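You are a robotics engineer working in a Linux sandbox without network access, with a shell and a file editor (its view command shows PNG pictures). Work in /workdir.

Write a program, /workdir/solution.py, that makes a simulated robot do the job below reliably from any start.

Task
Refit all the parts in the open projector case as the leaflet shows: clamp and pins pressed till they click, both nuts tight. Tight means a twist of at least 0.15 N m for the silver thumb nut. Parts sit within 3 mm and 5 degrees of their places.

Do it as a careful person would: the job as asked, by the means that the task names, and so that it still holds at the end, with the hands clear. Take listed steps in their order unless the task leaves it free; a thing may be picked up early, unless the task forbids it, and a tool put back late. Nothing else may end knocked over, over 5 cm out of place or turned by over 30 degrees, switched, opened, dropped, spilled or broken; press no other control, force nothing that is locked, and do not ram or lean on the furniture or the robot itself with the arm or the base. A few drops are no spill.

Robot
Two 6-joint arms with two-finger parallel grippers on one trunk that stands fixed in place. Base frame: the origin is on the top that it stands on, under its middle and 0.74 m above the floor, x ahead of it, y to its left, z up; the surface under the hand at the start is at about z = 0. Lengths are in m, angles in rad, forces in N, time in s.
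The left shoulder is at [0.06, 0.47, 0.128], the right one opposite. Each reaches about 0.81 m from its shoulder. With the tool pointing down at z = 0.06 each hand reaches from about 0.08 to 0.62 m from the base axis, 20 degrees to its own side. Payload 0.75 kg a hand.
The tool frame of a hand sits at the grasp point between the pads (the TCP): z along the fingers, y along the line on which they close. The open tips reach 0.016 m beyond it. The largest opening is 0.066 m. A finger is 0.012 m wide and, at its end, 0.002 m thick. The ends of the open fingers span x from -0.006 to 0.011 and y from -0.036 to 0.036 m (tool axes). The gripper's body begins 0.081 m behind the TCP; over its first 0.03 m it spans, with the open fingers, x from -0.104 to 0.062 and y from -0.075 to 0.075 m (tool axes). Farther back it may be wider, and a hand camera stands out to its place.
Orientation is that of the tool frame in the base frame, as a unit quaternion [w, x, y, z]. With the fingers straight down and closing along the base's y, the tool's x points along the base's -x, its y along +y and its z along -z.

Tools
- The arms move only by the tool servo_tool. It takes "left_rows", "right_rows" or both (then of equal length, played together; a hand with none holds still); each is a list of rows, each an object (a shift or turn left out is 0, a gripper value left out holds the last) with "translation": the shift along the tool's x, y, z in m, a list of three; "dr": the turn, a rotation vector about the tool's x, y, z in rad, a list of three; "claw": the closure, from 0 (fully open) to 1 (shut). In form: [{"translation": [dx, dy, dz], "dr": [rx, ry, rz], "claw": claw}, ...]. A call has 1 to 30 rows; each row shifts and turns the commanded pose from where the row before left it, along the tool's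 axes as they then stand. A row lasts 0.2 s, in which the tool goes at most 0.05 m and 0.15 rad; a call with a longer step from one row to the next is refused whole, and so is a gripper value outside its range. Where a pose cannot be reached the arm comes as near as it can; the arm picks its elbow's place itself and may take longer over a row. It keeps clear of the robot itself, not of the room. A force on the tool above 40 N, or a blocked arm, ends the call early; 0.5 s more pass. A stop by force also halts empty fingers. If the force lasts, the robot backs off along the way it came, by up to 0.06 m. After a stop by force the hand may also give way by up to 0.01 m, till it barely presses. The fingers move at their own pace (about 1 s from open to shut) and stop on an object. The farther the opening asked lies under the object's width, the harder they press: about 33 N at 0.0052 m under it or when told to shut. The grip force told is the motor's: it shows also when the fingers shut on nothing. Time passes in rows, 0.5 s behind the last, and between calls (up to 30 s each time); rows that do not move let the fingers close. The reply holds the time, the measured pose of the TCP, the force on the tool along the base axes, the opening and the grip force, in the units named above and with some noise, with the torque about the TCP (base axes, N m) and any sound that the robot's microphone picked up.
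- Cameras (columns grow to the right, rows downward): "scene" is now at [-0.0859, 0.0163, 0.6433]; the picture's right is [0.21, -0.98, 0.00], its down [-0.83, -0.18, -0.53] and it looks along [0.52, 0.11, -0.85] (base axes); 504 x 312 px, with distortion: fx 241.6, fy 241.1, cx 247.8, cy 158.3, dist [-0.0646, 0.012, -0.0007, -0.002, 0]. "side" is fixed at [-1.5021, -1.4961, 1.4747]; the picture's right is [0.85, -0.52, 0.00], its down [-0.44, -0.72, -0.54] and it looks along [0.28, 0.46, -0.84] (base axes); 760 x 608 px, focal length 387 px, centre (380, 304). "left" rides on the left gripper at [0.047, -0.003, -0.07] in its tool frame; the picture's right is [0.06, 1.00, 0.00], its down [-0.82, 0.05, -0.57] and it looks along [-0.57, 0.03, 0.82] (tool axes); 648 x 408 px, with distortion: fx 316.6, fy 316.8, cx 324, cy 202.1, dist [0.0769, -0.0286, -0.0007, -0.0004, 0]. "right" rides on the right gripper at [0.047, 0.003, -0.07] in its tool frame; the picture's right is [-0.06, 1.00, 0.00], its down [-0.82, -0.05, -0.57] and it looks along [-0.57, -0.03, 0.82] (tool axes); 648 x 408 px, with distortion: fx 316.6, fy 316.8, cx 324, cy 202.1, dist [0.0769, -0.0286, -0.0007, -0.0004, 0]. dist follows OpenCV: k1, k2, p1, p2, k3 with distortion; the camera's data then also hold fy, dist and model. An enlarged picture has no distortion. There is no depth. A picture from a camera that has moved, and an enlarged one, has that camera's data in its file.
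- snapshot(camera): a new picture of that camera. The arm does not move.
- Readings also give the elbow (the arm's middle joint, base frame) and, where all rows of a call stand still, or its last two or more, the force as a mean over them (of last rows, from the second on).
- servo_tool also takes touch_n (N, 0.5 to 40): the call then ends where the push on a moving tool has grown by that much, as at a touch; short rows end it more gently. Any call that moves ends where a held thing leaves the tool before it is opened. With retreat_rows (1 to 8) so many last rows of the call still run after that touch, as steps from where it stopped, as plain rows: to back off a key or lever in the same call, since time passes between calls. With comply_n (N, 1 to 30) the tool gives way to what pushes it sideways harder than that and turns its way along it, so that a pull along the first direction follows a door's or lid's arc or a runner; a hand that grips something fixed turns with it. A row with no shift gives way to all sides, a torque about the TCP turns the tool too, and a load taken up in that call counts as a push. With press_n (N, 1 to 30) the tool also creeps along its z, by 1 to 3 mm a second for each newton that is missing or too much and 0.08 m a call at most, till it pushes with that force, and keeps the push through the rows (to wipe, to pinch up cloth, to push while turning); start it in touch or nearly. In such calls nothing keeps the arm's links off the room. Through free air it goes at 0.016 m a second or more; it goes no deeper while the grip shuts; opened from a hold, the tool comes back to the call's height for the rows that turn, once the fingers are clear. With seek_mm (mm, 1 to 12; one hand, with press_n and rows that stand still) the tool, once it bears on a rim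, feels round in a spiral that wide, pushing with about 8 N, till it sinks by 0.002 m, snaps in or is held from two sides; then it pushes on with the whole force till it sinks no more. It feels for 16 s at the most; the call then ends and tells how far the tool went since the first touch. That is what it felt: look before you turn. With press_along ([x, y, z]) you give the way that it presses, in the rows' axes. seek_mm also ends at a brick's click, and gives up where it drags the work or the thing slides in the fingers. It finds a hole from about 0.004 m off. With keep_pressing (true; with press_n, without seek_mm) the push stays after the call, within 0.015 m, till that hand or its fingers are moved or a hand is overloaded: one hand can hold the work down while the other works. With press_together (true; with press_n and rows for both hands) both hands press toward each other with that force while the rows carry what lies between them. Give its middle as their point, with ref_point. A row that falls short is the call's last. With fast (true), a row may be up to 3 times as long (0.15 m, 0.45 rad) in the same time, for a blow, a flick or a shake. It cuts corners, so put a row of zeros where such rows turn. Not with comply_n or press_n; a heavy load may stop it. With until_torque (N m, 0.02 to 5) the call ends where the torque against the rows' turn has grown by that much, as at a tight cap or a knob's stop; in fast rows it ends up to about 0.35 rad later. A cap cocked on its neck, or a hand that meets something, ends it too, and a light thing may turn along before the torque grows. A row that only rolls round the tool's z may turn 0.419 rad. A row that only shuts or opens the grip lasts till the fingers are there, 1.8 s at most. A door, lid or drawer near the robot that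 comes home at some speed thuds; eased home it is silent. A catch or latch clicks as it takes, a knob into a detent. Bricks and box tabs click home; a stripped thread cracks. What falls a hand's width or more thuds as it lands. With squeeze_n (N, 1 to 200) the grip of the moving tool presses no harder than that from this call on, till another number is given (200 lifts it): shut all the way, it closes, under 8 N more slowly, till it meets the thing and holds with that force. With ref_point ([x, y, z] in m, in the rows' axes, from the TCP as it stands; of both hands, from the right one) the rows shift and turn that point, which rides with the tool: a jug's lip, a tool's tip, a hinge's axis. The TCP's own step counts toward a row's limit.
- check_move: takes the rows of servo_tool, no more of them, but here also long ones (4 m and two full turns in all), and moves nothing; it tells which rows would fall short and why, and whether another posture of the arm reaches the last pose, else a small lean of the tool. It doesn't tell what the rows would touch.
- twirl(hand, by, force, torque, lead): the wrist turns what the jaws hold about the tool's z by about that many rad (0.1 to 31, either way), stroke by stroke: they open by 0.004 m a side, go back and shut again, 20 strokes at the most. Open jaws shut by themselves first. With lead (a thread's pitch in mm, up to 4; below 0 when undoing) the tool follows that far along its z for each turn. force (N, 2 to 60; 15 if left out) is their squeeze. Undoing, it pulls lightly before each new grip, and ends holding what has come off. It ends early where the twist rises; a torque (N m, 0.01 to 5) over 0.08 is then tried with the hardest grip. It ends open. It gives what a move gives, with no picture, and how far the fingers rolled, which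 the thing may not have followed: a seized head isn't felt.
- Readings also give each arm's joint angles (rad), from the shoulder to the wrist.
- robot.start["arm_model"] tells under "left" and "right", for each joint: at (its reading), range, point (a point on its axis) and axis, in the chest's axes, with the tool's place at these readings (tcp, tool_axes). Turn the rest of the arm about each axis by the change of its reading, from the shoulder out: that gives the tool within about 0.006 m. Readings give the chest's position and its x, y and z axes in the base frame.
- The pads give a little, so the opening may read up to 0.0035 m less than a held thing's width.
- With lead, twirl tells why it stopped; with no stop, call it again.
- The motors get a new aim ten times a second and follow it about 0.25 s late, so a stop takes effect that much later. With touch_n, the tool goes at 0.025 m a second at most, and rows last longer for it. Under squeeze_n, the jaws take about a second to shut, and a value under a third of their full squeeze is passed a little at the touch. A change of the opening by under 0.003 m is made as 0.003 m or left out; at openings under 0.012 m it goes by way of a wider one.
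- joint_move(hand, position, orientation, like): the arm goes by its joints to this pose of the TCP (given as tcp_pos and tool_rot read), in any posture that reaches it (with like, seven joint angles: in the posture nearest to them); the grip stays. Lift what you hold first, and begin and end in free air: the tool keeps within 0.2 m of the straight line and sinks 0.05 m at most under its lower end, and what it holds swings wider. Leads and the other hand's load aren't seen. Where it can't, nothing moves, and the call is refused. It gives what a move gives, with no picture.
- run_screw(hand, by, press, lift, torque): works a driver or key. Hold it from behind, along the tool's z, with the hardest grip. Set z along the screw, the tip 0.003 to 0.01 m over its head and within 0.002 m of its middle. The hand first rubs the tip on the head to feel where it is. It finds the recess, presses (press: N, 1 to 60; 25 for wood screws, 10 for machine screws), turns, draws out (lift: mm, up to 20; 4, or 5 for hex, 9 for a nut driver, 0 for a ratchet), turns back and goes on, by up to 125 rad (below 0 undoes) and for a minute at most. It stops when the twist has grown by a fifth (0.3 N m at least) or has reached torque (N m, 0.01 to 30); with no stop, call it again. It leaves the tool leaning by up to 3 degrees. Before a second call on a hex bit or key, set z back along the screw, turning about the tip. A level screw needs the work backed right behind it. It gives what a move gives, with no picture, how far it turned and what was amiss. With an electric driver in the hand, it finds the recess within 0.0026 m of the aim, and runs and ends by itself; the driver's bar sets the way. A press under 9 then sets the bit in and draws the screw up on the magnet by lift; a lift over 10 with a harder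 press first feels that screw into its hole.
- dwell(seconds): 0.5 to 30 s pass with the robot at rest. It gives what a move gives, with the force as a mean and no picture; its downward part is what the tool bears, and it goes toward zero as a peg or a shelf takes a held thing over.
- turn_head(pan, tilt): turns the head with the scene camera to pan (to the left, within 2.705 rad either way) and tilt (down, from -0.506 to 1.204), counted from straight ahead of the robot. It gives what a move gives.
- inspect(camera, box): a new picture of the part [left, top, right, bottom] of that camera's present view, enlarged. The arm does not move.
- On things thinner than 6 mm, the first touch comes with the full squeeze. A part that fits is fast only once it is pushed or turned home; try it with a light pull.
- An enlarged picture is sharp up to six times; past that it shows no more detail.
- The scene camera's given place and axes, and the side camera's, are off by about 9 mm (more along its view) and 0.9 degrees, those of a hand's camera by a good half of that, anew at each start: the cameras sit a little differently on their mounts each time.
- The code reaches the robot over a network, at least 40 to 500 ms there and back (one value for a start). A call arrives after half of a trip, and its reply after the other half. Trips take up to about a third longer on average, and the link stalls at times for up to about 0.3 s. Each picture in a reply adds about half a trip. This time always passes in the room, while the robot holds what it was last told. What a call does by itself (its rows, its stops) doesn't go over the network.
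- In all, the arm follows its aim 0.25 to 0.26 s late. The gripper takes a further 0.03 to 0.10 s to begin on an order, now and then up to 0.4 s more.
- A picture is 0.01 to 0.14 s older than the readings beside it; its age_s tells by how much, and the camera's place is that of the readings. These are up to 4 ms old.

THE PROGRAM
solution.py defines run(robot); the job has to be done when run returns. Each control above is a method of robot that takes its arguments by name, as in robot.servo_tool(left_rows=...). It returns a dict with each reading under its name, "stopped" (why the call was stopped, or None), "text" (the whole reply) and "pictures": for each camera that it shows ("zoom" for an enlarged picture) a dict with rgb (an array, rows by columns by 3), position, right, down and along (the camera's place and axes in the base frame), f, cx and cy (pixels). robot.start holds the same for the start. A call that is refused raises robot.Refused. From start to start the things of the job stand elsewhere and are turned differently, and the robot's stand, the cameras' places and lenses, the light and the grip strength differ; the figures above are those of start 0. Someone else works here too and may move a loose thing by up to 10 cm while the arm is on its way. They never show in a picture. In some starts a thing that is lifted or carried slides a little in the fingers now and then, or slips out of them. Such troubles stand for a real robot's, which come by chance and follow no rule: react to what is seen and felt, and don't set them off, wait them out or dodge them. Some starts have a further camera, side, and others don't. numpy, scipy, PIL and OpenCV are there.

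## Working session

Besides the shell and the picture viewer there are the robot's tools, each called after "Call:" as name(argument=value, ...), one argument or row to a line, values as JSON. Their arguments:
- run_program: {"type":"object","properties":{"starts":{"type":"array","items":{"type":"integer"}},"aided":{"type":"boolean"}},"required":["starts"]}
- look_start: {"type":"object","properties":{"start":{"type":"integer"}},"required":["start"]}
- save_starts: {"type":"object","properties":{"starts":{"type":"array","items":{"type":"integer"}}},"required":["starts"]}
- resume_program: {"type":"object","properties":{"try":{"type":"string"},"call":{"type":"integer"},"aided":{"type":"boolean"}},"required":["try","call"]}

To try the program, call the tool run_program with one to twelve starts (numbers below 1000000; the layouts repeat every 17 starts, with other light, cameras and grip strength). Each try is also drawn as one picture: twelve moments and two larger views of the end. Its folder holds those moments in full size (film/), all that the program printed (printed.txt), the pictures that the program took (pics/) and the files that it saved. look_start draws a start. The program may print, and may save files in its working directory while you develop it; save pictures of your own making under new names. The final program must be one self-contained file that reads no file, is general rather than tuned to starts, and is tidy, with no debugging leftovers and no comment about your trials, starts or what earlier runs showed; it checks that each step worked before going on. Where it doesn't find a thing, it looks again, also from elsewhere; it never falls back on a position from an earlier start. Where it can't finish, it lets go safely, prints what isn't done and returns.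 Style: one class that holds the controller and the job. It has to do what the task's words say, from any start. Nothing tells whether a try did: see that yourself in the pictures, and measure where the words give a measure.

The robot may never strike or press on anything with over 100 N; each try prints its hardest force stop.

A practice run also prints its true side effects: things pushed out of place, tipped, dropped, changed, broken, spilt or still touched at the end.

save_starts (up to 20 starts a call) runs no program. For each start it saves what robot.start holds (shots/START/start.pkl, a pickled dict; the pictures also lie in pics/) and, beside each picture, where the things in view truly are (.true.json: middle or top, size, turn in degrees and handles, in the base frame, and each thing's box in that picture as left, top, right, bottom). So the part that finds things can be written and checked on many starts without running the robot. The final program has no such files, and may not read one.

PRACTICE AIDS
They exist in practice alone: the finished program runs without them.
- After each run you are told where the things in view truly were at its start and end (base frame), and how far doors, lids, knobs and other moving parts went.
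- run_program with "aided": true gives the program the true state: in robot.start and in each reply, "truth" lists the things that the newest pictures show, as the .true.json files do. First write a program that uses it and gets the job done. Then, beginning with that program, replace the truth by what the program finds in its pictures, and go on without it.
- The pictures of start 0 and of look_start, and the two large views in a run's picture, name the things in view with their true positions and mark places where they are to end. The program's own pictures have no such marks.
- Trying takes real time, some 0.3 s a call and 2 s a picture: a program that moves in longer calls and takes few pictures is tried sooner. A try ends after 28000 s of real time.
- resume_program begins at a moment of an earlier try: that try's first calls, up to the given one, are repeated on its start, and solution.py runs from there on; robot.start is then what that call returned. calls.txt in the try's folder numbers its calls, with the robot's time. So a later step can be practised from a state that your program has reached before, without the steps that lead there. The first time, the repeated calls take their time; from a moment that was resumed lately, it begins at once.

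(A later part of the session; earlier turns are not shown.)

```bash
cd /workdir/dev; cat scenery.py parts.py
```

```text
from geom import *


# ---------------------------------------------------------------- the case and what stands around it

GREY, SLATE, BLACK, PAPER, MIRROR = (160, 153, 145), (96, 94, 94), (44, 38, 33), (205, 185, 165), (np.nan,) * 3
FLOOR = 8.0


def guide(inner, low, high, height, axis, colour):
    """A wall with a chamfer that leads a part in."""
    return prism([(inner, 0), (inner + 3, 0), (inner + 3, height), (inner + 1.2, height), (inner, height - 2)],
                 axis, low, high, colour)


def slot(x, y, half_width, half_length, arm, height, yaw=0, colour=GREY):
    end = guide(half_length, -half_width - 3, half_width + 3, height, 'x', colour)
    end += mirrored(guide(half_width, half_length - arm, half_length, height, 'y', colour), 'x')
    return moved(mirrored(end, 'y'), shift(x, y, 0) @ turn('z', yaw))


def socket(x, y, half_width, half_length, height, colour=GREY):
    walls = mirrored(guide(half_length, -half_width - 3, half_width + 3, height, 'x', colour), 'y')
    walls += mirrored(guide(half_width, -half_length, half_length, height, 'y', colour), 'x')
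    return moved(walls, shift(x, y, 0))


def case_shape():
    """The case, with its origin in the middle of its floor's upper face."""
    shape = box(-160, 160, -118, 118, -4.8, 0, GREY) + mirrored(box(157, 160, -115, 115, 0, 19.5, GREY), 'x')
    for x0, x1, y in ((-160, 160, 115), (-160, 67.5, -118), (132.5, 160, -118)):
        shape += box(x0, x1, y, y + 3, 0, 19.5, GREY)
    for x in (-45, -21, 3, 27):
        shape += slot(x, 55, 3.5, 29.5, 6, 22)
    shape += slot(100, 55, 3.5, 36.5, 6, 22, 45) + slot(-145, -18, 4.5, 26.5, 6, 20) + slot(-112, -18, 8, 25.5, 6, 18)
    shape += slot(-5, -94, 4.5, 29.5, 4, 16, 90) + slot(100, -22, 3.5, 27.5, 5, 18, 90)
    shape += socket(-133, 55, 15.5, 26.5, 12) + socket(-87, 55, 22.5, 26.5, 10) + box(88, 112, -100, -92, 0, 5.7, GREY)
    shape += socket(72.5, -75, 3, 8.5, 12) + socket(127.5, -75, 3, 8.5, 12)
    for x in (-131, -78):
        shape += lathe([(18.6, 0), (21.9, 0), (21.9, 9), (19.5, 9), (18.6, 8.2)], GREY, (x, -85), hollow=True)
    corner = guide(46.5, 18.5, 29.5, 25, 'y', GREY) + guide(26.5, 36.5, 46.5, 25, 'x', GREY)
    corner += box(38.6, 46.5, 18.6, 26.5, 0, 19.8, GREY)
    shape += moved(mirrored(mirrored(corner, 'y') + tube(2.7, 7.5, 0, 19.6, GREY, (36, 0)), 'x'), shift(-5, -46, 0))
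    shape += moved(mirrored(mirrored(rod(4, 0, 53, GREY, (42, 42), sides=16), 'x'), 'y'), shift(-8, 55, 0))
    for y in (8, 102):
        shape += rod(7, 0, 53, GREY, (-9, y)) + lathe([(2.5, 53), (2.5, 67), (1.5, 68)], MIRROR, (-9, y), sides=16)
    return shape


def rack_shape():
    shape = box(-91.5, 91.5, -85, 85, -FLOOR, 0, SLATE)
    for x, size in ((66, (8, 25.5)), (22, (3.5, 36.5)), (-22, (4.5, 29.5)), (-66, (4.5, 26.5))):
        shape += slot(x, -44.5, 3.5, 29.5, 4, 12, 0, SLATE) + slot(x, 41.3, *size, 4, 12, 0, SLATE)
    return shape


def mat_shape():
    shape = box(-100, 100, -65, 65, -FLOOR, 0, SLATE) + box(-74, -50, -26, -18, 0, 6, SLATE)
    for side in (-1, 1):
        shape += socket(40 + 27.5 * side, 45, 3, 8.5, 8, SLATE) + tube(2.7, 5.7, 0, 11, SLATE, (40 + 25 * side, 0))
        shape += rod(1.8, 0, 6, SLATE, (40 + 25 * side, -43), sides=12)
    return shape + slot(-62, 52, 3.5, 27.5, 5, 8, 90, SLATE)


def leaflet_shape():
    return moved(box(0, 3, -213, 213, 0, 303, PAPER), turn('y', 35.5))


# ---------------------------------------------------------------- the parts

def frame_shape(colour, half_length=29, half_width=3, height=52, bar=6):
    rings = [[(x, s * (half_length - inset), height / 2 + t * (height / 2 - inset))
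              for s, t in ((-1, -1), (1, -1), (1, 1), (-1, 1))]
             for x, inset in ((-half_width, 0), (half_width, 0), (half_width, bar), (-half_width, bar))]
    return loft(rings, colour, closed=True)


def plate_shape(colour, pane=MIRROR):
    return frame_shape(colour) + box(-1, 1, -23, 23, 6, 46, pane)


def mirror_shape():
    orange = (215, 103, 28)
    return frame_shape(orange, 36, bar=5) + box(-1.3, 0, -31, 31, 5, 47, MIRROR) + box(0, 3, -31, 31, 5, 47, orange)


def filter_shape():
    return frame_shape((225, 208, 188), 26, 4, 50, 5) + box(-2, 2, -21, 21, 5, 45, (110, 100, 92))


def lamp_shape():
    shape = box(7.2, 13.5, -26, 26, 0, 50, MIRROR)
    for y in np.linspace(-26, 24.3, 11):
        shape += box(-15, 7.2, y, y + 1.7, 0, 50, MIRROR)
    return shape + box(13.5, 14.3, -16, 16, 12, 44, (150, 73, 22)) + box(14.3, 15, -9, 9, 19, 37, (245, 185, 8))


def funnel_shape():
    ends = [[(x, -w, low), (x, w, low), (x, w, high), (x, -w, high)] for x, w, low, high in
            ((-22, 11, 16.6, 38.6), (22, 26, 7.4, 48), (22, 25.4, 8, 47.4), (-22, 10.4, 17.2, 38))]
    return box(-22, 22, -26, 26, 0, 7, (36, 31, 27)) + loft(ends, MIRROR, closed=True)


def barrel_shape():
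    shape = box(-27, 27, -3, 3, 0, 54, BLACK) + rod(23, -84, -3, BLACK, (0, 29), 'y', 48)
    shape += rod(23.2, -98, -84, (102, 95, 89), (0, 29), 'y', 48)
    return shape + lathe([(19, -98), (23, -98), (20.6, -102), (19, -102)], BLACK, (0, 29), 'y', True, 48)


def clamp_shape():
    outline = [(-30, 0), (-25, 0), (-25, 52.2), (25, 52.2), (25, 0), (30, 0), (30, 61), (-30, 61)]
    return prism(outline, 'y', -7.6, 7.6, (215, 192, 168))


def fan_shape():
    a = np.arange(24) * np.pi / 12
    circle = np.c_[np.cos(a), np.sin(a)]
    square = circle / np.abs(circle).max(1, keepdims=True) * 25
    rings = [np.c_[np.full(24, x), ring + (0, 25)]
             for x, ring in ((-7.5, square), (7.5, square), (7.5, circle * 23.6), (-7.5, circle * 23.6))]
    return loft(rings, BLACK, closed=True) + rod(9, -6, 6, BLACK, (0, 25), 'x', 16)


def power_shape():
    brown = (115, 70, 43)
    shape = box(-2, 2, -29, 29, 17, 52, brown) + box(-4, 4, -29, 29, 0, 17, brown)
    for centre in ((-17, 23), (-7, 23), (-12, 34)):
        shape += rod(4, 2, 11, (52, 50, 76), centre, 'x', 16)
    return shape + box(-11, -2, 6, 22, 20, 34, (220, 180, 30))


def speaker_shape():
    profile = [(18, 0), (18, 20.9), (16.8, 22), (14.5, 22), (14, 21), (6, 21)]
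    return lathe(profile, BLACK, sides=48) + lathe([(6, 21), (6, 21.3), (3.5, 23), (0.5, 24)], (150, 140, 130))


def board_shape():
    shape = box(-46, 46, -26, 26, 0, 1.8, (52, 98, 58)) + box(-12, 12, -12, 12, 1.8, 4.5, MIRROR)
    for y in np.linspace(-12, 10.7, 7):
        shape += box(-12, 12, y, y + 1.3, 4.5, 18, MIRROR)
    half = rod(3.1, 0, 1.85, MIRROR, (36, 0), sides=16) + box(14, 32, -21, -16, 1.8, 4.4, (208, 187, 160))
    half += box(16, 28, 13, 22, 1.8, 3, (56, 53, 48))
    return shape + half + moved(half, turn('z', 180))


def pin_shape():
    return lathe([(0.8, -9.9), (2.2, -8.1), (2.2, 0), (6.7, 0), (6.7, 1.7), (5.9, 3.3), (5.9, 12), (6.8, 13.1),
                  (6.8, 14.9), (6.4, 15.3)], (94, 46, 98), sides=32)


def cover_shape():
    shape = box(-48, 48, -57, 57, 0, 2.5, BLACK) + box(-29.5, 29.5, -5, 5, 2.5, 18.5, BLACK)
    return shape + mirrored(rod(3.7, 0, 2.55, MIRROR, (0, 47), sides=16), 'y')


def nut_shape():
    return lathe([(2.55, 0), (12, 0), (12, 10.4), (11.4, 11), (2.55, 11)], MIRROR, hollow=True, sides=32)


# ---------------------------------------------------------------- the robot

DARK = (48, 42, 36)
TIP = np.array([2.8, 0, 16.5])


def finger_shape():
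    """The finger on the tool's +y side with the gripper shut: a tip, and two struts with a hole between them."""
    def section(x0, x1, z):
        inner, outer = (16.5 - z) * 0.102, min(1.4 + (16.5 - z) * 0.447, 25.8)
        return [(x0, inner, z), (x1, inner, z), (x1, outer, z), (x0, outer, z)]

    pieces = ([(-1.7, 8.2, 16.5), (-8, 11.6, -0.8)], [(-8, 1.9, -0.8), (-19.8, -9.9, -33), (-26.7, -16.8, -52)],
              [(1.9, 11.6, -0.8), (8.4, 18.9, -37.4), (18.6, 26.6, -46.5), (18.6, 26.6, -52)])
    return [loft([section(*s) for s in piece], DARK)[0] for piece in pieces] + box(-24, 24, -6, 28, -72, -52, DARK)


def palm_shape():
    """The rail, the camera, and the housing behind them."""
    shape = box(-21, 21, -75, 75, -100, -72, DARK) + box(35, 64, -24, 24, -125, -71, DARK)
    return shape + box(-104, 40, -28, 28, -135, -93, DARK) + box(-36, 36, -36, 36, -225, -100, DARK)


def link_shapes(arm):
    """The shapes that turn with an arm's first three joints."""
    upper = box(-24, 24, -48, 48, -24, 45, DARK) + box(-14, 14, -14, 14, 45, arm.upper[2], DARK)
    upper += box(-22, arm.upper[0] + 24, -46, 46, arm.upper[2] - 24, arm.upper[2] + 24, DARK)
    fore = box(-24, 24, -46, 46, -24, 50, DARK) + box(-24, 24, -26, 26, 50, arm.fore + 20, DARK)
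    return [box(-26, 26, -48, 48, -50, 0, DARK), upper, fore]


def foot_shape():
    """An arm's foot, about its first axis."""
    shape = moved(rod(106, 0, 22, DARK, sides=8), turn('z', 22.5)) + rod(72, 22, 80, DARK, sides=12)
    return shape + box(-190, -70, -52, 52, 0, 70, DARK)


def pole_shape():
    leaning = np.eye(4)
    leaning[0, 2] = -0.24
    return rod(54, 0, 24, DARK, sides=12) + moved(rod(24, 24, 540, DARK, sides=12), leaning)
from scenery import *


# ---------------------------------------------------------------- solids, for keeping things apart

def solid_of(shape):
    """The convex hulls of a shape's pieces, as (low corner, high corner, planes)."""
    hulls = [ConvexHull(corners) for corners, _, _ in shape]
    return [(hull.min_bound, hull.max_bound, np.unique(hull.equations.round(5), axis=0)) for hull in hulls]


def distance(solid, points, most):
    """How far points, given in a solid's frame, stay out of it; `most` at the most."""
    for low, high, planes in solid:
        near = points[((points > low - most) & (points < high + most)).all(1)]
        if len(near):
            most = min(most, (near @ planes[:, :3].T + planes[:, 3]).max(1).min())
    return most


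def thinned(points, spacing):
    return points[np.unique(np.floor(points / spacing) @ (1e8, 1e4, 1), return_index=True)[1]]


def cloud_of(model, spacing):
    """Points all over a model's surface."""
    points = [model.corners, model.points[model.sharp]]
    for face, normal in zip(model.faces, model.normals):
        corners = model.corners[face]
        if normal.any():
            along = unit(corners[1] - corners[0])
            axes = np.array([along, np.cross(normal, along)])
            flat = ((corners - corners[0]) @ axes.T).astype(np.float32)
            grid = itertools.product(*(np.arange(a + spacing / 2, b, spacing) for a, b in zip(flat.min(0), flat.max(0))))
            points += [[corners[0] + p @ axes] for p in grid if cv2.pointPolygonTest(flat, p, False) > 0]
    points = np.concatenate(points)
    return np.r_[thinned(points, spacing / 2), thinned(model.corners, spacing / 4)]


# ---------------------------------------------------------------- what there is to know of each part

X, Y, Z = np.eye(3)
SIDES = (-Z, X, -X, Y, -Y, Z)


class Thing(Record):
    """A record that is equal only to itself."""
    __eq__, __ne__, __hash__ = object.__eq__, object.__ne__, object.__hash__


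def lying(model, down):
    """The pose in which a model rests on the table with about this direction down."""
    planes = ConvexHull(model.corners).equations
    plane = planes[(planes[:, :3] @ unit(down)).argmax()]
    axis = np.cross(plane[:3], -Z)
    axis = unit(axis) if np.linalg.norm(axis) > 1e-6 else X
    return pose(rotation_of(axis * np.arccos(np.clip(-plane[2], -1, 1))), (0, 0, -plane[3]))


def symmetries_of(middle, **folds):
    """The turns about its middle that leave a part looking the same."""
    turns = [[turn(axis, 360 * k / fold) for k in range(fold)] for axis, fold in folds.items()]
    return [shift(*middle) @ np.linalg.multi_dot([np.eye(4), np.eye(4), *each]) @ shift(*-middle)
            for each in itertools.product(*turns)]


def kind_of(shape, cue, downs, grips, entry, **folds):
    """A kind of part. `cue` is its most telling colour; `downs` are the directions that may point down as it lies,
    the usual one first; `entry` is how deep it goes into its guides. A grip is (middle, closing direction, width,
    how far the fingertips pass the middle, drawback)."""
    model = build(shape, 0.7)
    return Thing(model=model, cue=model.palette[cue], rests=[lying(model, down) for down in downs], grips=grips,
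                  entry=entry, symmetries=symmetries_of(model.middle, **folds), cloud=cloud_of(model, 3.0),
                  solid=solid_of(shape), grain=min(2.5, model.radius / 12),
                  round=folds.get('z', 1) > 4, grasps=None, fixing=None)


def flat_grips(width, length, height, depth=5):
    """Grips for a plate: by its faces along the top, and across its edges for when it has fallen over."""
    grips = [((0, y, height - 6), X, width, depth, abs(y) / 30) for y in (0, -16, 16)]
    past = width / 2 - 1
    return grips + [((0, y, height / 2), Z, height, past, 1) for y in (-14, 14)] + [((0, 0, 16), Y, length, past, 2)]


def catalogue():
    """The parts in the leaflet's order, each (name, kind, place in the case)."""
    def plate(*colours):
        return kind_of(plate_shape(*colours), 0, (-Z, X, Y), flat_grips(6, 58, 52), 22, z=2, x=2)

    funnel = kind_of(funnel_shape(), 1, (-Z, X, (-1, 0, -0.1), (0, 1, 0.2), (0, -1, 0.2), (-0.2, 0, 1)),
                     [((0, 0, 32), X, 44, 5, 0), ((18, 0, 34), Y, 51, 5, 2), ((0, 0, 4), Y, 52, 2, 3)], 10)
    lamp = kind_of(lamp_shape(), 0, SIDES, [((0, 0, 34), Y, 52, 5, 0), ((0, 0, 16), Y, 52, 5, 1),
                                            ((0, 0, 44), X, 29, 2, 1), ((0, 0, 25), Z, 50, 5, 2)], 12)
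    barrel = kind_of(barrel_shape(), 0, (-Z, X, -X, Z, Y, -Y), [((0, y, 29), axis, 46, 7, abs(y + 42) / 20 + cost)
                     for y in (-42, -25, -62) for axis, cost in ((X, 0), (Z, 1))], 18)
    mirror = kind_of(mirror_shape(), 0, (-Z, X, -X, Y), flat_grips(6, 72, 52)[:-1], 22, x=2)
    clamp = kind_of(clamp_shape(), 0, (Y, -Z, Z, X), [((x, 0, 57), Y, 15, 3, abs(x) / 15) for x in (0, -16, 16)]
                    + [((27.5, 0, z), X, 5, 4, 0) for z in (14, 32)] + [((27.5, 0, 16), Y, 15, 4, 1)]
                    + [((x, 0, 56.6), Z, 9, 4, 0.5) for x in (0, 14)], 12, z=2)
    fan = kind_of(fan_shape(), 0, (-Z, X), [((0, 0, 34), Y, 50, 5, 0), ((0, 16, 43), X, 15, 4, 0.5),
                                            ((0, 0, 14), Y, 50, 5, 1)], 18, z=2, x=4)
    sieve = kind_of(filter_shape(), 0, (-Z, X, Y), flat_grips(8, 52, 50), 20, z=2, x=2)
    power = kind_of(power_shape(), 0, ((-1, 0, -0.2), (1, 0, -0.3), -Z, (-1, -0.5, 0.3), (1, 0.5, 0.2)),
                    [((0, y, 46), X, 4, 5, abs(y) / 30) for y in (0, -17, 17)]
                    + [((0, y, 26), Z, 52, 3, 0.5) for y in (0, -17, 17)]
                    + [((0, 0, z), Y, 58, 3, 1) for z in (12, 24)] + [((0, 0, 9), X, 8, 4, 1)], 16)
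    speaker = kind_of(speaker_shape(), 0, (-Z, Z, X), [((0, 0, 15.5), X, 36, 4, 0), ((0, 0, 6), X, 36, 3, 1),
                                                       ((0, 0, 12), Z, 23, 5, 2)], 9, z=24)
    board = kind_of(board_shape(), 0, (-Z, (0, 0.8, 0.7), (0.4, 0, 1), Z),
                    [((0, 0, 11), Y, 24, 4, 0), ((0, 0, 11), X, 24, 4, 0.3), ((30, 0, 1), Y, 52, 3, 3),
                     ((39, 14, 1), Z, 2, 4, 3)], 7, z=2)
    pin = kind_of(pin_shape(), 0, (X, Z), [((0, 0, 8), X, 13.4, 4, 0), ((0, 0, -8.5), X, 4.4, 4.5, 0.5)], 10, z=24)
    cover = kind_of(cover_shape(), 0, (-Z, (0, 0.3, 1)), [((x, 0, 11), Y, 10, 5, abs(x) / 15) for x in (0, -18, 18)]
                    + [((x, 48, 1.2), Z, 2.5, 5, 3) for x in (-25, 25)], 15, z=2)
    nut = kind_of(nut_shape(), 0, (-Z, X), [((0, 0, 6), X, 24, 3.5, 0), ((0, 0, 5.4), Z, 11, 5, 2)], 6, z=24, x=2)
    clamp.fixing, pin.fixing, nut.fixing = 'click', 'click', 'thread'
    parts = [('funnel', funnel, -87, 55, 0, 0), ('lamp block', lamp, -133, 55, 0, 0),
             ('blue lens', plate((44, 72, 130)), -45, 55, 0, 0), ('red glass', plate((160, 40, 29)), -21, 55, 0, 0),
             ('green panel', plate((48, 110, 52), (38, 36, 30)), 3, 55, 0, 0),
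             ('yellow lens', plate((185, 138, 22)), 27, 55, 0, 0), ('lens barrel', barrel, 100, -22, 0, 0),
             ('mirror', mirror, 100, 55, 0, 45), ('clamp', clamp, 100, -75, 0, 0), ('fan', fan, -112, -18, 0, 0),
             ('filter', sieve, -145, -18, 0, 0), ('power board', power, -5, -94, 0, 90),
             ('first speaker', speaker, -131, -85, 0, 0), ('second speaker', speaker, -78, -85, 0, 0),
             ('main board', board, -5, -46, 19.8, 0), ('first pin', pin, -41, -46, 21.6, 0),
             ('second pin', pin, 31, -46, 21.6, 0), ('cover', cover, -9, 55, 53, 0),
             ('first nut', nut, -9, 8, 55.5, 0), ('second nut', nut, -9, 102, 55.5, 0)]
    return [Thing(name=name, kind=kind, place=shift(x, y, z) @ turn('z', yaw), T=None, done=False, quality=0)
            for name, kind, x, y, z, yaw in parts]
```

```bash
cd /workdir/dev; cat detect.py job1.py
```

```text
from vision import *
from parts import *


def turned_rests(model, rests, symmetries=(np.eye(4),), step=6.0):
    """Poses of rest in all headings that look different, so close that the model's ends move by `step` mm."""
    poses = []
    for rest in rests:
        span = 360 / sum(abs(rest[2, :3] @ S[:3, :3] @ rest[2, :3] - 1) < 1e-3 for S in symmetries)
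        count = int(np.ceil(np.radians(span) * max(model.radius, 25) / step)) if span > 20 else 1
        poses += [turn('z', span * k / count) @ rest for k in range(count)]
    return poses


def leaning(model, rest, axis, degrees):
    T = turn(axis, degrees) @ rest
    return shift(0, 0, -apply(T, model.corners)[:, 2].min()) @ T


def judge(view, model, T, covariance, under, reaches=(8, 5, 3)):
    """Fits a model to a view, and rates how surely it is there (0 to 1)."""
    found = fit([view], model, T, covariance, reaches, [under])
    match, found.share = colour_match(view, model, found.T, under)
    found.quality = found.score * match * min(1.0, 0.4 + found.share) * min(1.0, found.count / 30)
    return found


def upright_spread(T, mm, degrees, middle=(0, 0, 0)):
    """The covariance, in the frame T, for deviations along the base's axes and about the point `middle` of T."""
    A = adjoint(inverse(T) @ shift(*apply(T, middle)))
    return A @ spread(mm, degrees) @ A.T


def best_fits(view, model, tries, under, count, mm, degrees):
    """Judges the first few tries that differ from each other."""
    chosen = []
    for _, T in tries:
        apart = [np.linalg.norm(apply(T, model.middle) - apply(other, model.middle)) for other in chosen]
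        near = [other for other, d in zip(chosen, apart) if d < 0.6 * model.radius]
        if len(near) < 4 and all(angle(T, other) > 20 or np.abs(T - other)[:3, 3].max() > 12 for other in near):
            chosen.append(T)
            if len(chosen) == count:
                break
    found = [judge(view, model, T, upright_spread(T, mm, degrees, model.middle), under, (12, 8, 5, 3)) for T in chosen]
    return sorted(found, key=lambda f: -f.quality)


def spots_of(view, wanted, colour, reach):
    """Pixels that cover the patches of a colour in the wanted part of a view (a mask a quarter its size)."""
    wanted = wanted & (colour_map(view, colour, 4) > 110)
    wanted = cv2.morphologyEx(wanted.astype(np.uint8), cv2.MORPH_OPEN, np.ones((2, 2)))
    return spots_in(view, wanted, reach // 4) * 4


def ground_of(view):
    """The points of the table behind every fourth pixel."""
    return on_level(view, np.indices((view.size[::-1] + 3) // 4).transpose(1, 2, 0)[..., ::-1] * 4.0, 0)


def unexplained(view, drawn):
    """Which of every fourth pixel shows neither the table nor what is drawn there."""
    colours = drawn.colours[drawn.face[::4, ::4]]
    known = colour_map(view, WOOD, 4) > 100
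    known |= np.isnan(colours[..., 0]) & (drawn.face[::4, ::4] > 0)
    for colour in map(tuple, np.unique(drawn.colours[~np.isnan(drawn.colours[:, 0])], axis=0)):
        rough = colour in (DARK, PAPER)
        here = cv2.dilate((colours == colour).all(2).astype(np.uint8), np.ones((3 + 4 * rough,) * 2)) > 0
        here &= (colour_map(view, colour, 4) > 90) | rough
        if colour in (SLATE, GREY) and here.any():
            level = view.light[::4, ::4, 1]
            here &= level > np.median(level[here]) - 0.25
        known |= here
    return ~known


def covered(view, wanted, model, T):
    """The share of a model's picture that lies in the wanted part of a view."""
    small = Record(f=view.f / 4, centre=view.centre / 4, size=np.array(wanted.shape[::-1]), T=view.T)
    shown = render(small, [(model, T)]).face > 0
    return (wanted & shown).sum() / max(shown.sum(), 1)


def find_board(view, model, height, wanted, under, facing=180):
    """The best fits of a large thing that stands level on the table, turned by `facing` degrees at the most."""
    rests = [T for T in turned_rests(model, [shift(0, 0, height)], step=11) if angle(T, np.eye(4)) <= facing]
    tries = search(view, model, rests, spots_of(view, wanted, model.palette[0], 64), 64, 5)
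    chosen = []
    for _, T in tries:
        if len(chosen) < 8 and all(angle(T, other) > 15 or np.abs(T - other)[:3, 3].max() > 40 for other in chosen):
            chosen.append(T)
    tries = [search(view, model, [T @ turn('z', a + b) for b in range(-4, 5)], pixels(view, apply(T, [model.middle])),
                    20)[0] for T in chosen for a in (0, 180) if a <= facing]
    return best_fits(view, model, sorted(tries, key=lambda t: -t[0]), under, 6, (8, 8, 6), (0.8, 0.8, 1.5))


def walls_in(view):
    """The table's far edges, ahead and to the left, as (outward normal, distance): walls may stand there."""
    ground, wood, walls = ground_of(view).reshape(-1, 3), colour_map(view, WOOD, 4).ravel() > 128, []
    points = thinned(ground[wood & (np.linalg.norm(ground, axis=1) < 1400)], 6)
    for heading in (0, 90):
        edges = []
        for degrees in np.arange(heading - 8, heading + 8.1, 0.5):
            normal = turn('z', degrees)[:3, 0]
            counts = np.histogram(points @ normal, np.arange(500, 1101, 3))[0]
            drop = np.convolve(counts, np.r_[-np.ones(5), np.ones(5)], 'valid')
            beyond = np.cumsum(counts[::-1])[::-1][5:len(drop) + 5]
            k = (drop - 0.3 * beyond).argmax()
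            edges.append(((drop - 0.3 * beyond)[k], normal, 515.0 + 3 * k))
        walls.append(max(edges, key=lambda edge: edge[0])[1:])
    return walls
from detect import *
from kin import *


# ---------------------------------------------------------------- the controller and the job

DOWN = np.diag([-1.0, 1, -1, 1])
OPEN, HOVER = 66.0, 55.0
FRICTION = np.radians([0.16, 0.8, 0.3, 0.15, 0.07, 0.08])
SAG = np.radians([0, 0.65, 0.3, 0, 0, 0])
NO_POINTS = np.zeros((0, 3))


class Trouble(Exception):
    """A step did not work. The job looks again and goes on from what it then finds."""


def camera_of(picture):
    u, _, v = np.linalg.svd(np.array([picture['right'], picture['down'], picture['along']]).T)
    return pose(u @ v, np.array(picture['position']) * 1000)


def tool_of(reading, hand):
    rotation = Rotation.from_quat(np.roll(reading[f'{hand}_tool_rot'], -1)).as_matrix()
    return pose(rotation, np.array(reading[f'{hand}_tcp_pos']) * 1000)


def thing_of(shape, T=None, spacing=5.0):
    model = build(shape)
    return Thing(model=model, cloud=cloud_of(model, spacing), solid=solid_of(shape), T=T)


def levelled(T, height):
    return shift(*T[:2, 3], height) @ turn('z', np.degrees(np.arctan2(T[1, 0], T[0, 0])))


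def within(points, corners, margin):
    """The points that lie near the upright box around some corners."""
    low, high = corners.min(0) - margin, corners.max(0) + margin
    for axis in (2, 1, 0):
        points = points[(points[:, axis] > low[axis]) & (points[:, axis] < high[axis])]
    return points


def paced(length, pace):
    """How far along a way each row ends: starting gently, at most `pace` a row, and ending more gently still."""
    ends, step = [length], min(2.0, pace / 3)
    while ends[-1] - step > 0.3 * step:
        ends.append(ends[-1] - step)
        step = min(pace, step + max(1.5, 0.45 * step), 6 + 0.5 * ends[-1])
    return np.array(ends[::-1])


class Refitter:
    """Refits the projector's parts. Lengths are in mm, and all poses in the base frame unless said otherwise."""

    def __init__(self, robot):
        self.robot, self.random = robot, np.random.default_rng(1)
        self.parts = catalogue()
        self.case, self.leaflet = thing_of(case_shape()), thing_of(leaflet_shape(), spacing=12)
        self.rack, self.mat = thing_of(rack_shape()), thing_of(mat_shape())
        self.finger, self.palm = thing_of(finger_shape(), spacing=3), thing_of(palm_shape(), spacing=10)
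        self.palm.box = np.array(list(itertools.product((-104, 64), (-75, 75), (-225, 17))))
        self.other_finger = build(mirrored(finger_shape(), 'y')[len(finger_shape()):])
        self.arms = [self.new_arm(hand) for hand in ('left', 'right')]
        self.fixtures = [thing_of(pole_shape(), np.eye(4), 12)] + [arm.foot for arm in self.arms]
        self.walls, self.strange, self.phantoms = [], NO_POINTS, []
        self.scene, self.overview, self.casts = None, None, dict.fromkeys(('scene', 'left', 'right'), 1.0)
        self.note(robot.start)

    def new_arm(self, hand):
        start = self.robot.start
        arm = arm_of(start['arm_model'][hand], np.array(start['chest position']))
        arm.hand, arm.command = hand, tool_of(start, hand)
        arm.mount = inverse(arm.command) @ camera_of(start['pictures'][hand])
        arm.errors, arm.covariance, arm.sightings = np.zeros(len(ERRORS)), np.diag(ERRORS ** 2), []
        arm.limbs = [thing_of(shape, spacing=14) for shape in link_shapes(arm)]
        arm.foot = thing_of(foot_shape(), shift(*arm.shoulder[:2], 0), 8)
        arm.sag, arm.sense, arm.adrift, arm.part, arm.hold = SAG.copy(), np.zeros(6), True, None, None
        return arm

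    def other(self, arm):
        return self.arms[arm is self.arms[0]]

    def call(self, control, **arguments):
        reply = getattr(self.robot, control)(**arguments)
        if 'time_s' in reply:
            self.note(reply)
        return reply

    def note(self, reading):
        for arm in self.arms:
            angles = np.array(reading[f'{arm.hand}_joint angles'])[arm.used]
            finer = joints_for(arm, tool_of(reading, arm.hand), angles)
            arm.q = angles if finer is None or np.abs(finer - angles).max() > 0.02 else finer
            arm.gap = reading[f'{arm.hand}_finger_gap'] * 1000
            if arm.part:
                arm.part.T = tool_at(arm, arm.q) @ arm.hold

    # ------------------------------------------------------------ looking

    def snap(self, camera, T, points=None):
        """A picture from a camera that stands at T, enlarged around the points if there are any."""
        lens = self.robot.start['pictures'][camera]
        size = np.array(lens['rgb'].shape[1::-1])
        low, high = np.zeros(2), size
        if points is not None:
            p = apply(inverse(T), points)
            p = np.clip(p[:, :2] / np.maximum(p[:, 2:], 1), -1.4, 1.4)
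            squared = (p ** 2).sum(1, keepdims=True)
            k1, k2 = lens.get('dist', (0, 0))[:2]
            uv = p * (1 + k1 * squared + k2 * squared ** 2) * lens['f'] + (lens['cx'], lens['cy'])
            share = np.clip(((np.ptp(uv, axis=0) + 16) / size).max(), 1 / 6 if camera == 'scene' else 0.4, 1)
            low = np.clip((uv.min(0) + uv.max(0) - size * share) / 2, 0, size * (1 - share))
            high = low + size * share
        picture = self.call('inspect', camera=camera, box=[int(v) for v in (*low, *high)])['pictures']['zoom']
        centre = (picture['cx'] - 0.5, picture['cy'] - 0.5)
        view = make_view(picture['rgb'], picture['f'], centre, T, self.casts[camera])
        self.casts[camera] = view.cast
        return view

    def hand_view(self, arm, points=None):
        view = self.snap(arm.hand, tool_at(arm, arm.q) @ mount_of(arm), points)
        view.arm = arm
        return view

    def scene_view(self, points):
        return self.snap('scene', self.scene, points)

    def whole_view(self):
        """A sharp picture of all that the scene camera sees."""
        height, width = self.robot.start['pictures']['scene']['rgb'].shape[:2]
        boxes = [(0, 0, width, height)] + [(i * width // 4, j * height // 4, (i + 1) * width // 4, (j + 1) * height // 4)
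                                           for j in range(4) for i in range(4)]
        whole, *tiles = [self.call('inspect', camera='scene', box=list(b))['pictures']['zoom'] for b in boxes]
        view = make_view(*mosaic(whole, tiles), camera_of(whole) if self.scene is None else self.scene)
        self.casts['scene'] = view.cast
        return view

    def fingers(self, T, gap):
        return [(self.finger.model, T @ shift(0, gap / 2, 0)), (self.other_finger, T @ shift(0, -gap / 2, 0))]

    def limbs(self, arm, q):
        """An arm's limbs and palm with their poses."""
        frames = [nudge(arm.errors[12:18]) @ T for T in links(arm, true_joints(arm, q))]
        return list(zip(arm.limbs, frames)) + [(self.palm, frames[5])]

    def drawing(self, view, without=()):
        """All known things that may hide something in a view."""
        things = [self.case, self.leaflet, *self.fixtures]
        shown = [(thing.model, thing.T) for thing in things if thing.T is not None and thing not in without]
        shown += [(part.kind.model, part.T) for part in self.parts if part.T is not None and part not in without]
        for arm in self.arms:
            shown += self.fingers(tool_at(arm, arm.q), arm.gap)
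            if view.arm is not arm:
                shown += [(limb.model, T) for limb, T in self.limbs(arm, arm.q)]
        return render(view, shown)

    def wanted(self, view, under):
        """Where a view shows something on the table that is not known yet."""
        mats = [(mat.model, mat.T) for mat in (self.rack, self.mat) if mat.T is not None]
        return unexplained(view, render(view, mats, under)) & self.on_table(ground_of(view), -25)

    def on_table(self, points, margin=0):
        inside = (points[..., 0] > -60) & (np.linalg.norm(points, axis=-1) < 1000) & (points[..., 1] > -620)
        for normal, offset in self.walls:
            inside &= points @ normal < offset - margin
        return inside

    def support(self, point):
        """The height of the flat surface under a point."""
        for thing in (self.case, self.mat, self.rack):
            if thing.T is not None and (np.abs(apply(inverse(thing.T), point)) < thing.model.corners.max(0))[:2].all():
                return FLOOR
        return 0.0

    # ------------------------------------------------------------ taking stock

    def survey(self):
        """Finds the case, the walls, the parts and whatever else stands in the way."""
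        for pan, tilt in ((0.2, 0.95), (0.45, 0.9), (-0.1, 0.9)):
            self.call('turn_head', pan=pan, tilt=tilt)
            view = self.whole_view()
            if self.take_stock(view):
                return
        raise Trouble('the case is not to be seen')

    def take_stock(self, view):
        under = self.drawing(view)
        found = find_board(view, self.case.model, FLOOR, self.wanted(view, under), under)
        if not found or found[0].quality < 0.4:
            return False
        seen = judge(view, self.case.model, found[0].T, spread((10, 10, 15), 1.5), under, (12, 8, 5, 3)).T
        self.case.T = levelled(seen, FLOOR)
        self.scene = view.T = self.case.T @ inverse(seen) @ view.T
        self.overview, self.walls = view, walls_in(view)
        under = self.drawing(view)
        found = find_board(view, self.leaflet.model, 0, unexplained(view, under), under, facing=50)
        self.leaflet.T = next((f.T for f in sorted(found, key=lambda f: -f.quality * f.share) if f.quality > 0.3), None)
        self.find_parts(view, [part for part in self.parts if part.kind.entry > 20], 0)
        self.find_mats(view)
        for part in self.parts:
            part.T = None
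        for effort in (0, 1):
            self.find_parts(view, self.parts, effort)
        self.mark_strange(view)
        return True

    def find_mats(self, view):
        """Finds the rack by the plates that stand in it, and the flat mat."""
        under, guesses = self.drawing(view), []
        for part in [part for part in self.parts if part.T is not None][:3]:
            guesses += [levelled(part.T, FLOOR) @ turn('z', yaw) @ shift(x, y, 0)
                        for yaw in (0, 180) for x in (-66, -22, 22, 66) for y in (44.5, -41.3)]
        guesses.sort(key=lambda T: -colour_match(view, self.rack.model, T, under)[0])
        found = best_fits(view, self.rack.model, [(0, T) for T in guesses], under, 4, (4, 4, 2), (0.5, 0.5, 3))
        if found and found[0].quality > 0.2:
            self.rack.T = levelled(found[0].T, FLOOR)
        found = find_board(view, self.mat.model, FLOOR, self.wanted(view, under), under)
        if found and found[0].quality > 0.3:
            self.mat.T = levelled(fit([view], self.mat.model, found[0].T, spread((5, 5, 0.3), (0.1, 0.1, 1)), (5, 3),
                                      [under], levelled(found[0].T, FLOOR)).T, FLOOR)

    def find_parts(self, view, parts, effort):
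        """Looks in a view for those of the parts whose place is not known: with effort 0 as they usually lie,
        with 1 also leaning, with 2 also fallen over."""
        parts = [part for part in parts if part.T is None]
        if not parts:
            return
        under = self.drawing(view)
        wanted, offers = self.wanted(view, under) & (ground_of(view)[..., 1] > -470), []
        for kind in dict.fromkeys(part.kind for part in parts):
            rests = kind.rests if effort == 2 else kind.rests[:1]
            if effort and not kind.round:
                rests = rests + [leaning(kind.model, rest, axis, degrees) for rest in rests[:2] for axis in 'xy'
                                 for degrees in (-14, 14)]
            tries = search(view, kind.model, turned_rests(kind.model, rests, kind.symmetries),
                           spots_of(view, wanted, kind.cue, 24), 24, kind.grain)
            tries = [(score, self.raised(view, kind, T)) for score, T in tries]
            for found in best_fits(view, kind.model, tries, under, 12, 5, 7):
                if found.quality > 0.25 and covered(view, wanted, kind.model, found.T) > 0.25 * found.share:
                    offers.append((kind, found))
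        offers.sort(key=lambda offer: -offer[1].quality * offer[1].count ** 0.3)
        for kind, found in offers:
            part = next((part for part in parts if part.kind is kind and part.T is None), None)
            if part and self.possible(kind, found.T):
                found = judge(view, kind.model, found.T, spread(2, 3), under, (4, 3))
                if found.quality > (0.36 if effort else 0.48) and found.share > 0.3:
                    found = self.rested(view, kind, found, under)
                    part.T, part.quality = found.T, found.quality
                    under = render(view, [(kind.model, part.T)], under)

    def raised(self, view, kind, T):
        """A pose on the table, moved toward the camera till it rests on what lies there."""
        middle = apply(T, kind.model.middle)
        return shift(*(view.T[:3, 3] - middle) * self.support(middle) / (view.T[2, 3] - middle[2])) @ T

    def possible(self, kind, T):
        """Whether a part may lie so: not within another thing, nor where it was looked for in vain."""
        middle = apply(T, kind.model.middle)
        if any(other is kind and np.linalg.norm(middle - place) < 10 for other, place in self.phantoms):
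            return False
        cloud = apply(T, kind.cloud)
        return self.on_table(middle) and -16 < cloud[:, 2].min() < 75 and all(
            distance(part.kind.solid, apply(inverse(part.T), cloud), 1) > -4
            and distance(kind.solid, apply(inverse(T) @ part.T, part.kind.cloud), 1) > -4
            for part in self.parts if part.T is not None)

    def rested(self, view, kind, found, under):
        """A fit, made again with the part flat on its support if the view allows that."""
        middle = apply(found.T, kind.model.middle)
        for rest in kind.rests:
            ups = [S[:3, :3] @ rest[2, :3] for S in kind.symmetries]
            up = found.T[:3, :3] @ max(ups, key=lambda u: found.T[2, :3] @ u)
            if up[2] > 0.975:
                sideways = up @ found.T[:3, 2] if kind.round else 0
                up = up if not kind.round or abs(sideways) > 0.9 else \
                    unit(Z + (sideways - found.T[2, 2]) * found.T[:3, 2])
                T = shift(*middle) @ pose(rotation_of(np.cross(up, Z))) @ shift(*-middle) @ found.T
                drop = apply(T, kind.model.corners)[:, 2].min() - self.support(middle)
                T = shift(*(middle - view.T[:3, 3]) * drop / (view.T[2, 3] - middle[2])) @ T
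                flat = judge(view, kind.model, T, upright_spread(T, (2, 2, 0.3), (0.4, 0.4, 3), kind.model.middle),
                             under, (4, 3))
                if abs(drop) < 0.03 * np.linalg.norm(middle - view.T[:3, 3]) and flat.quality > 0.93 * found.quality:
                    return flat
        return found

    def mark_strange(self, view):
        """Takes all that is not known on the table to be as high as the view allows."""
        wanted = cv2.morphologyEx(self.wanted(view, self.drawing(view)).astype(np.uint8), cv2.MORPH_OPEN, np.ones((5, 5)))
        ground = ground_of(view)
        points, columns = [NO_POINTS], thinned(ground[(wanted > 0) & self.on_table(ground, 25)], 8)
        columns = columns[np.array([not self.support(point) for point in columns], bool)]
        for height in range(0, 130, 8):
            u, v = np.clip(pixels(view, columns + (0, 0, height)) / 4, 0, np.array(wanted.shape[::-1]) - 1).astype(int).T
            columns = columns[wanted[v, u] > 0]
            points.append(columns + (0, 0, height))
        self.strange = np.concatenate(points)
```

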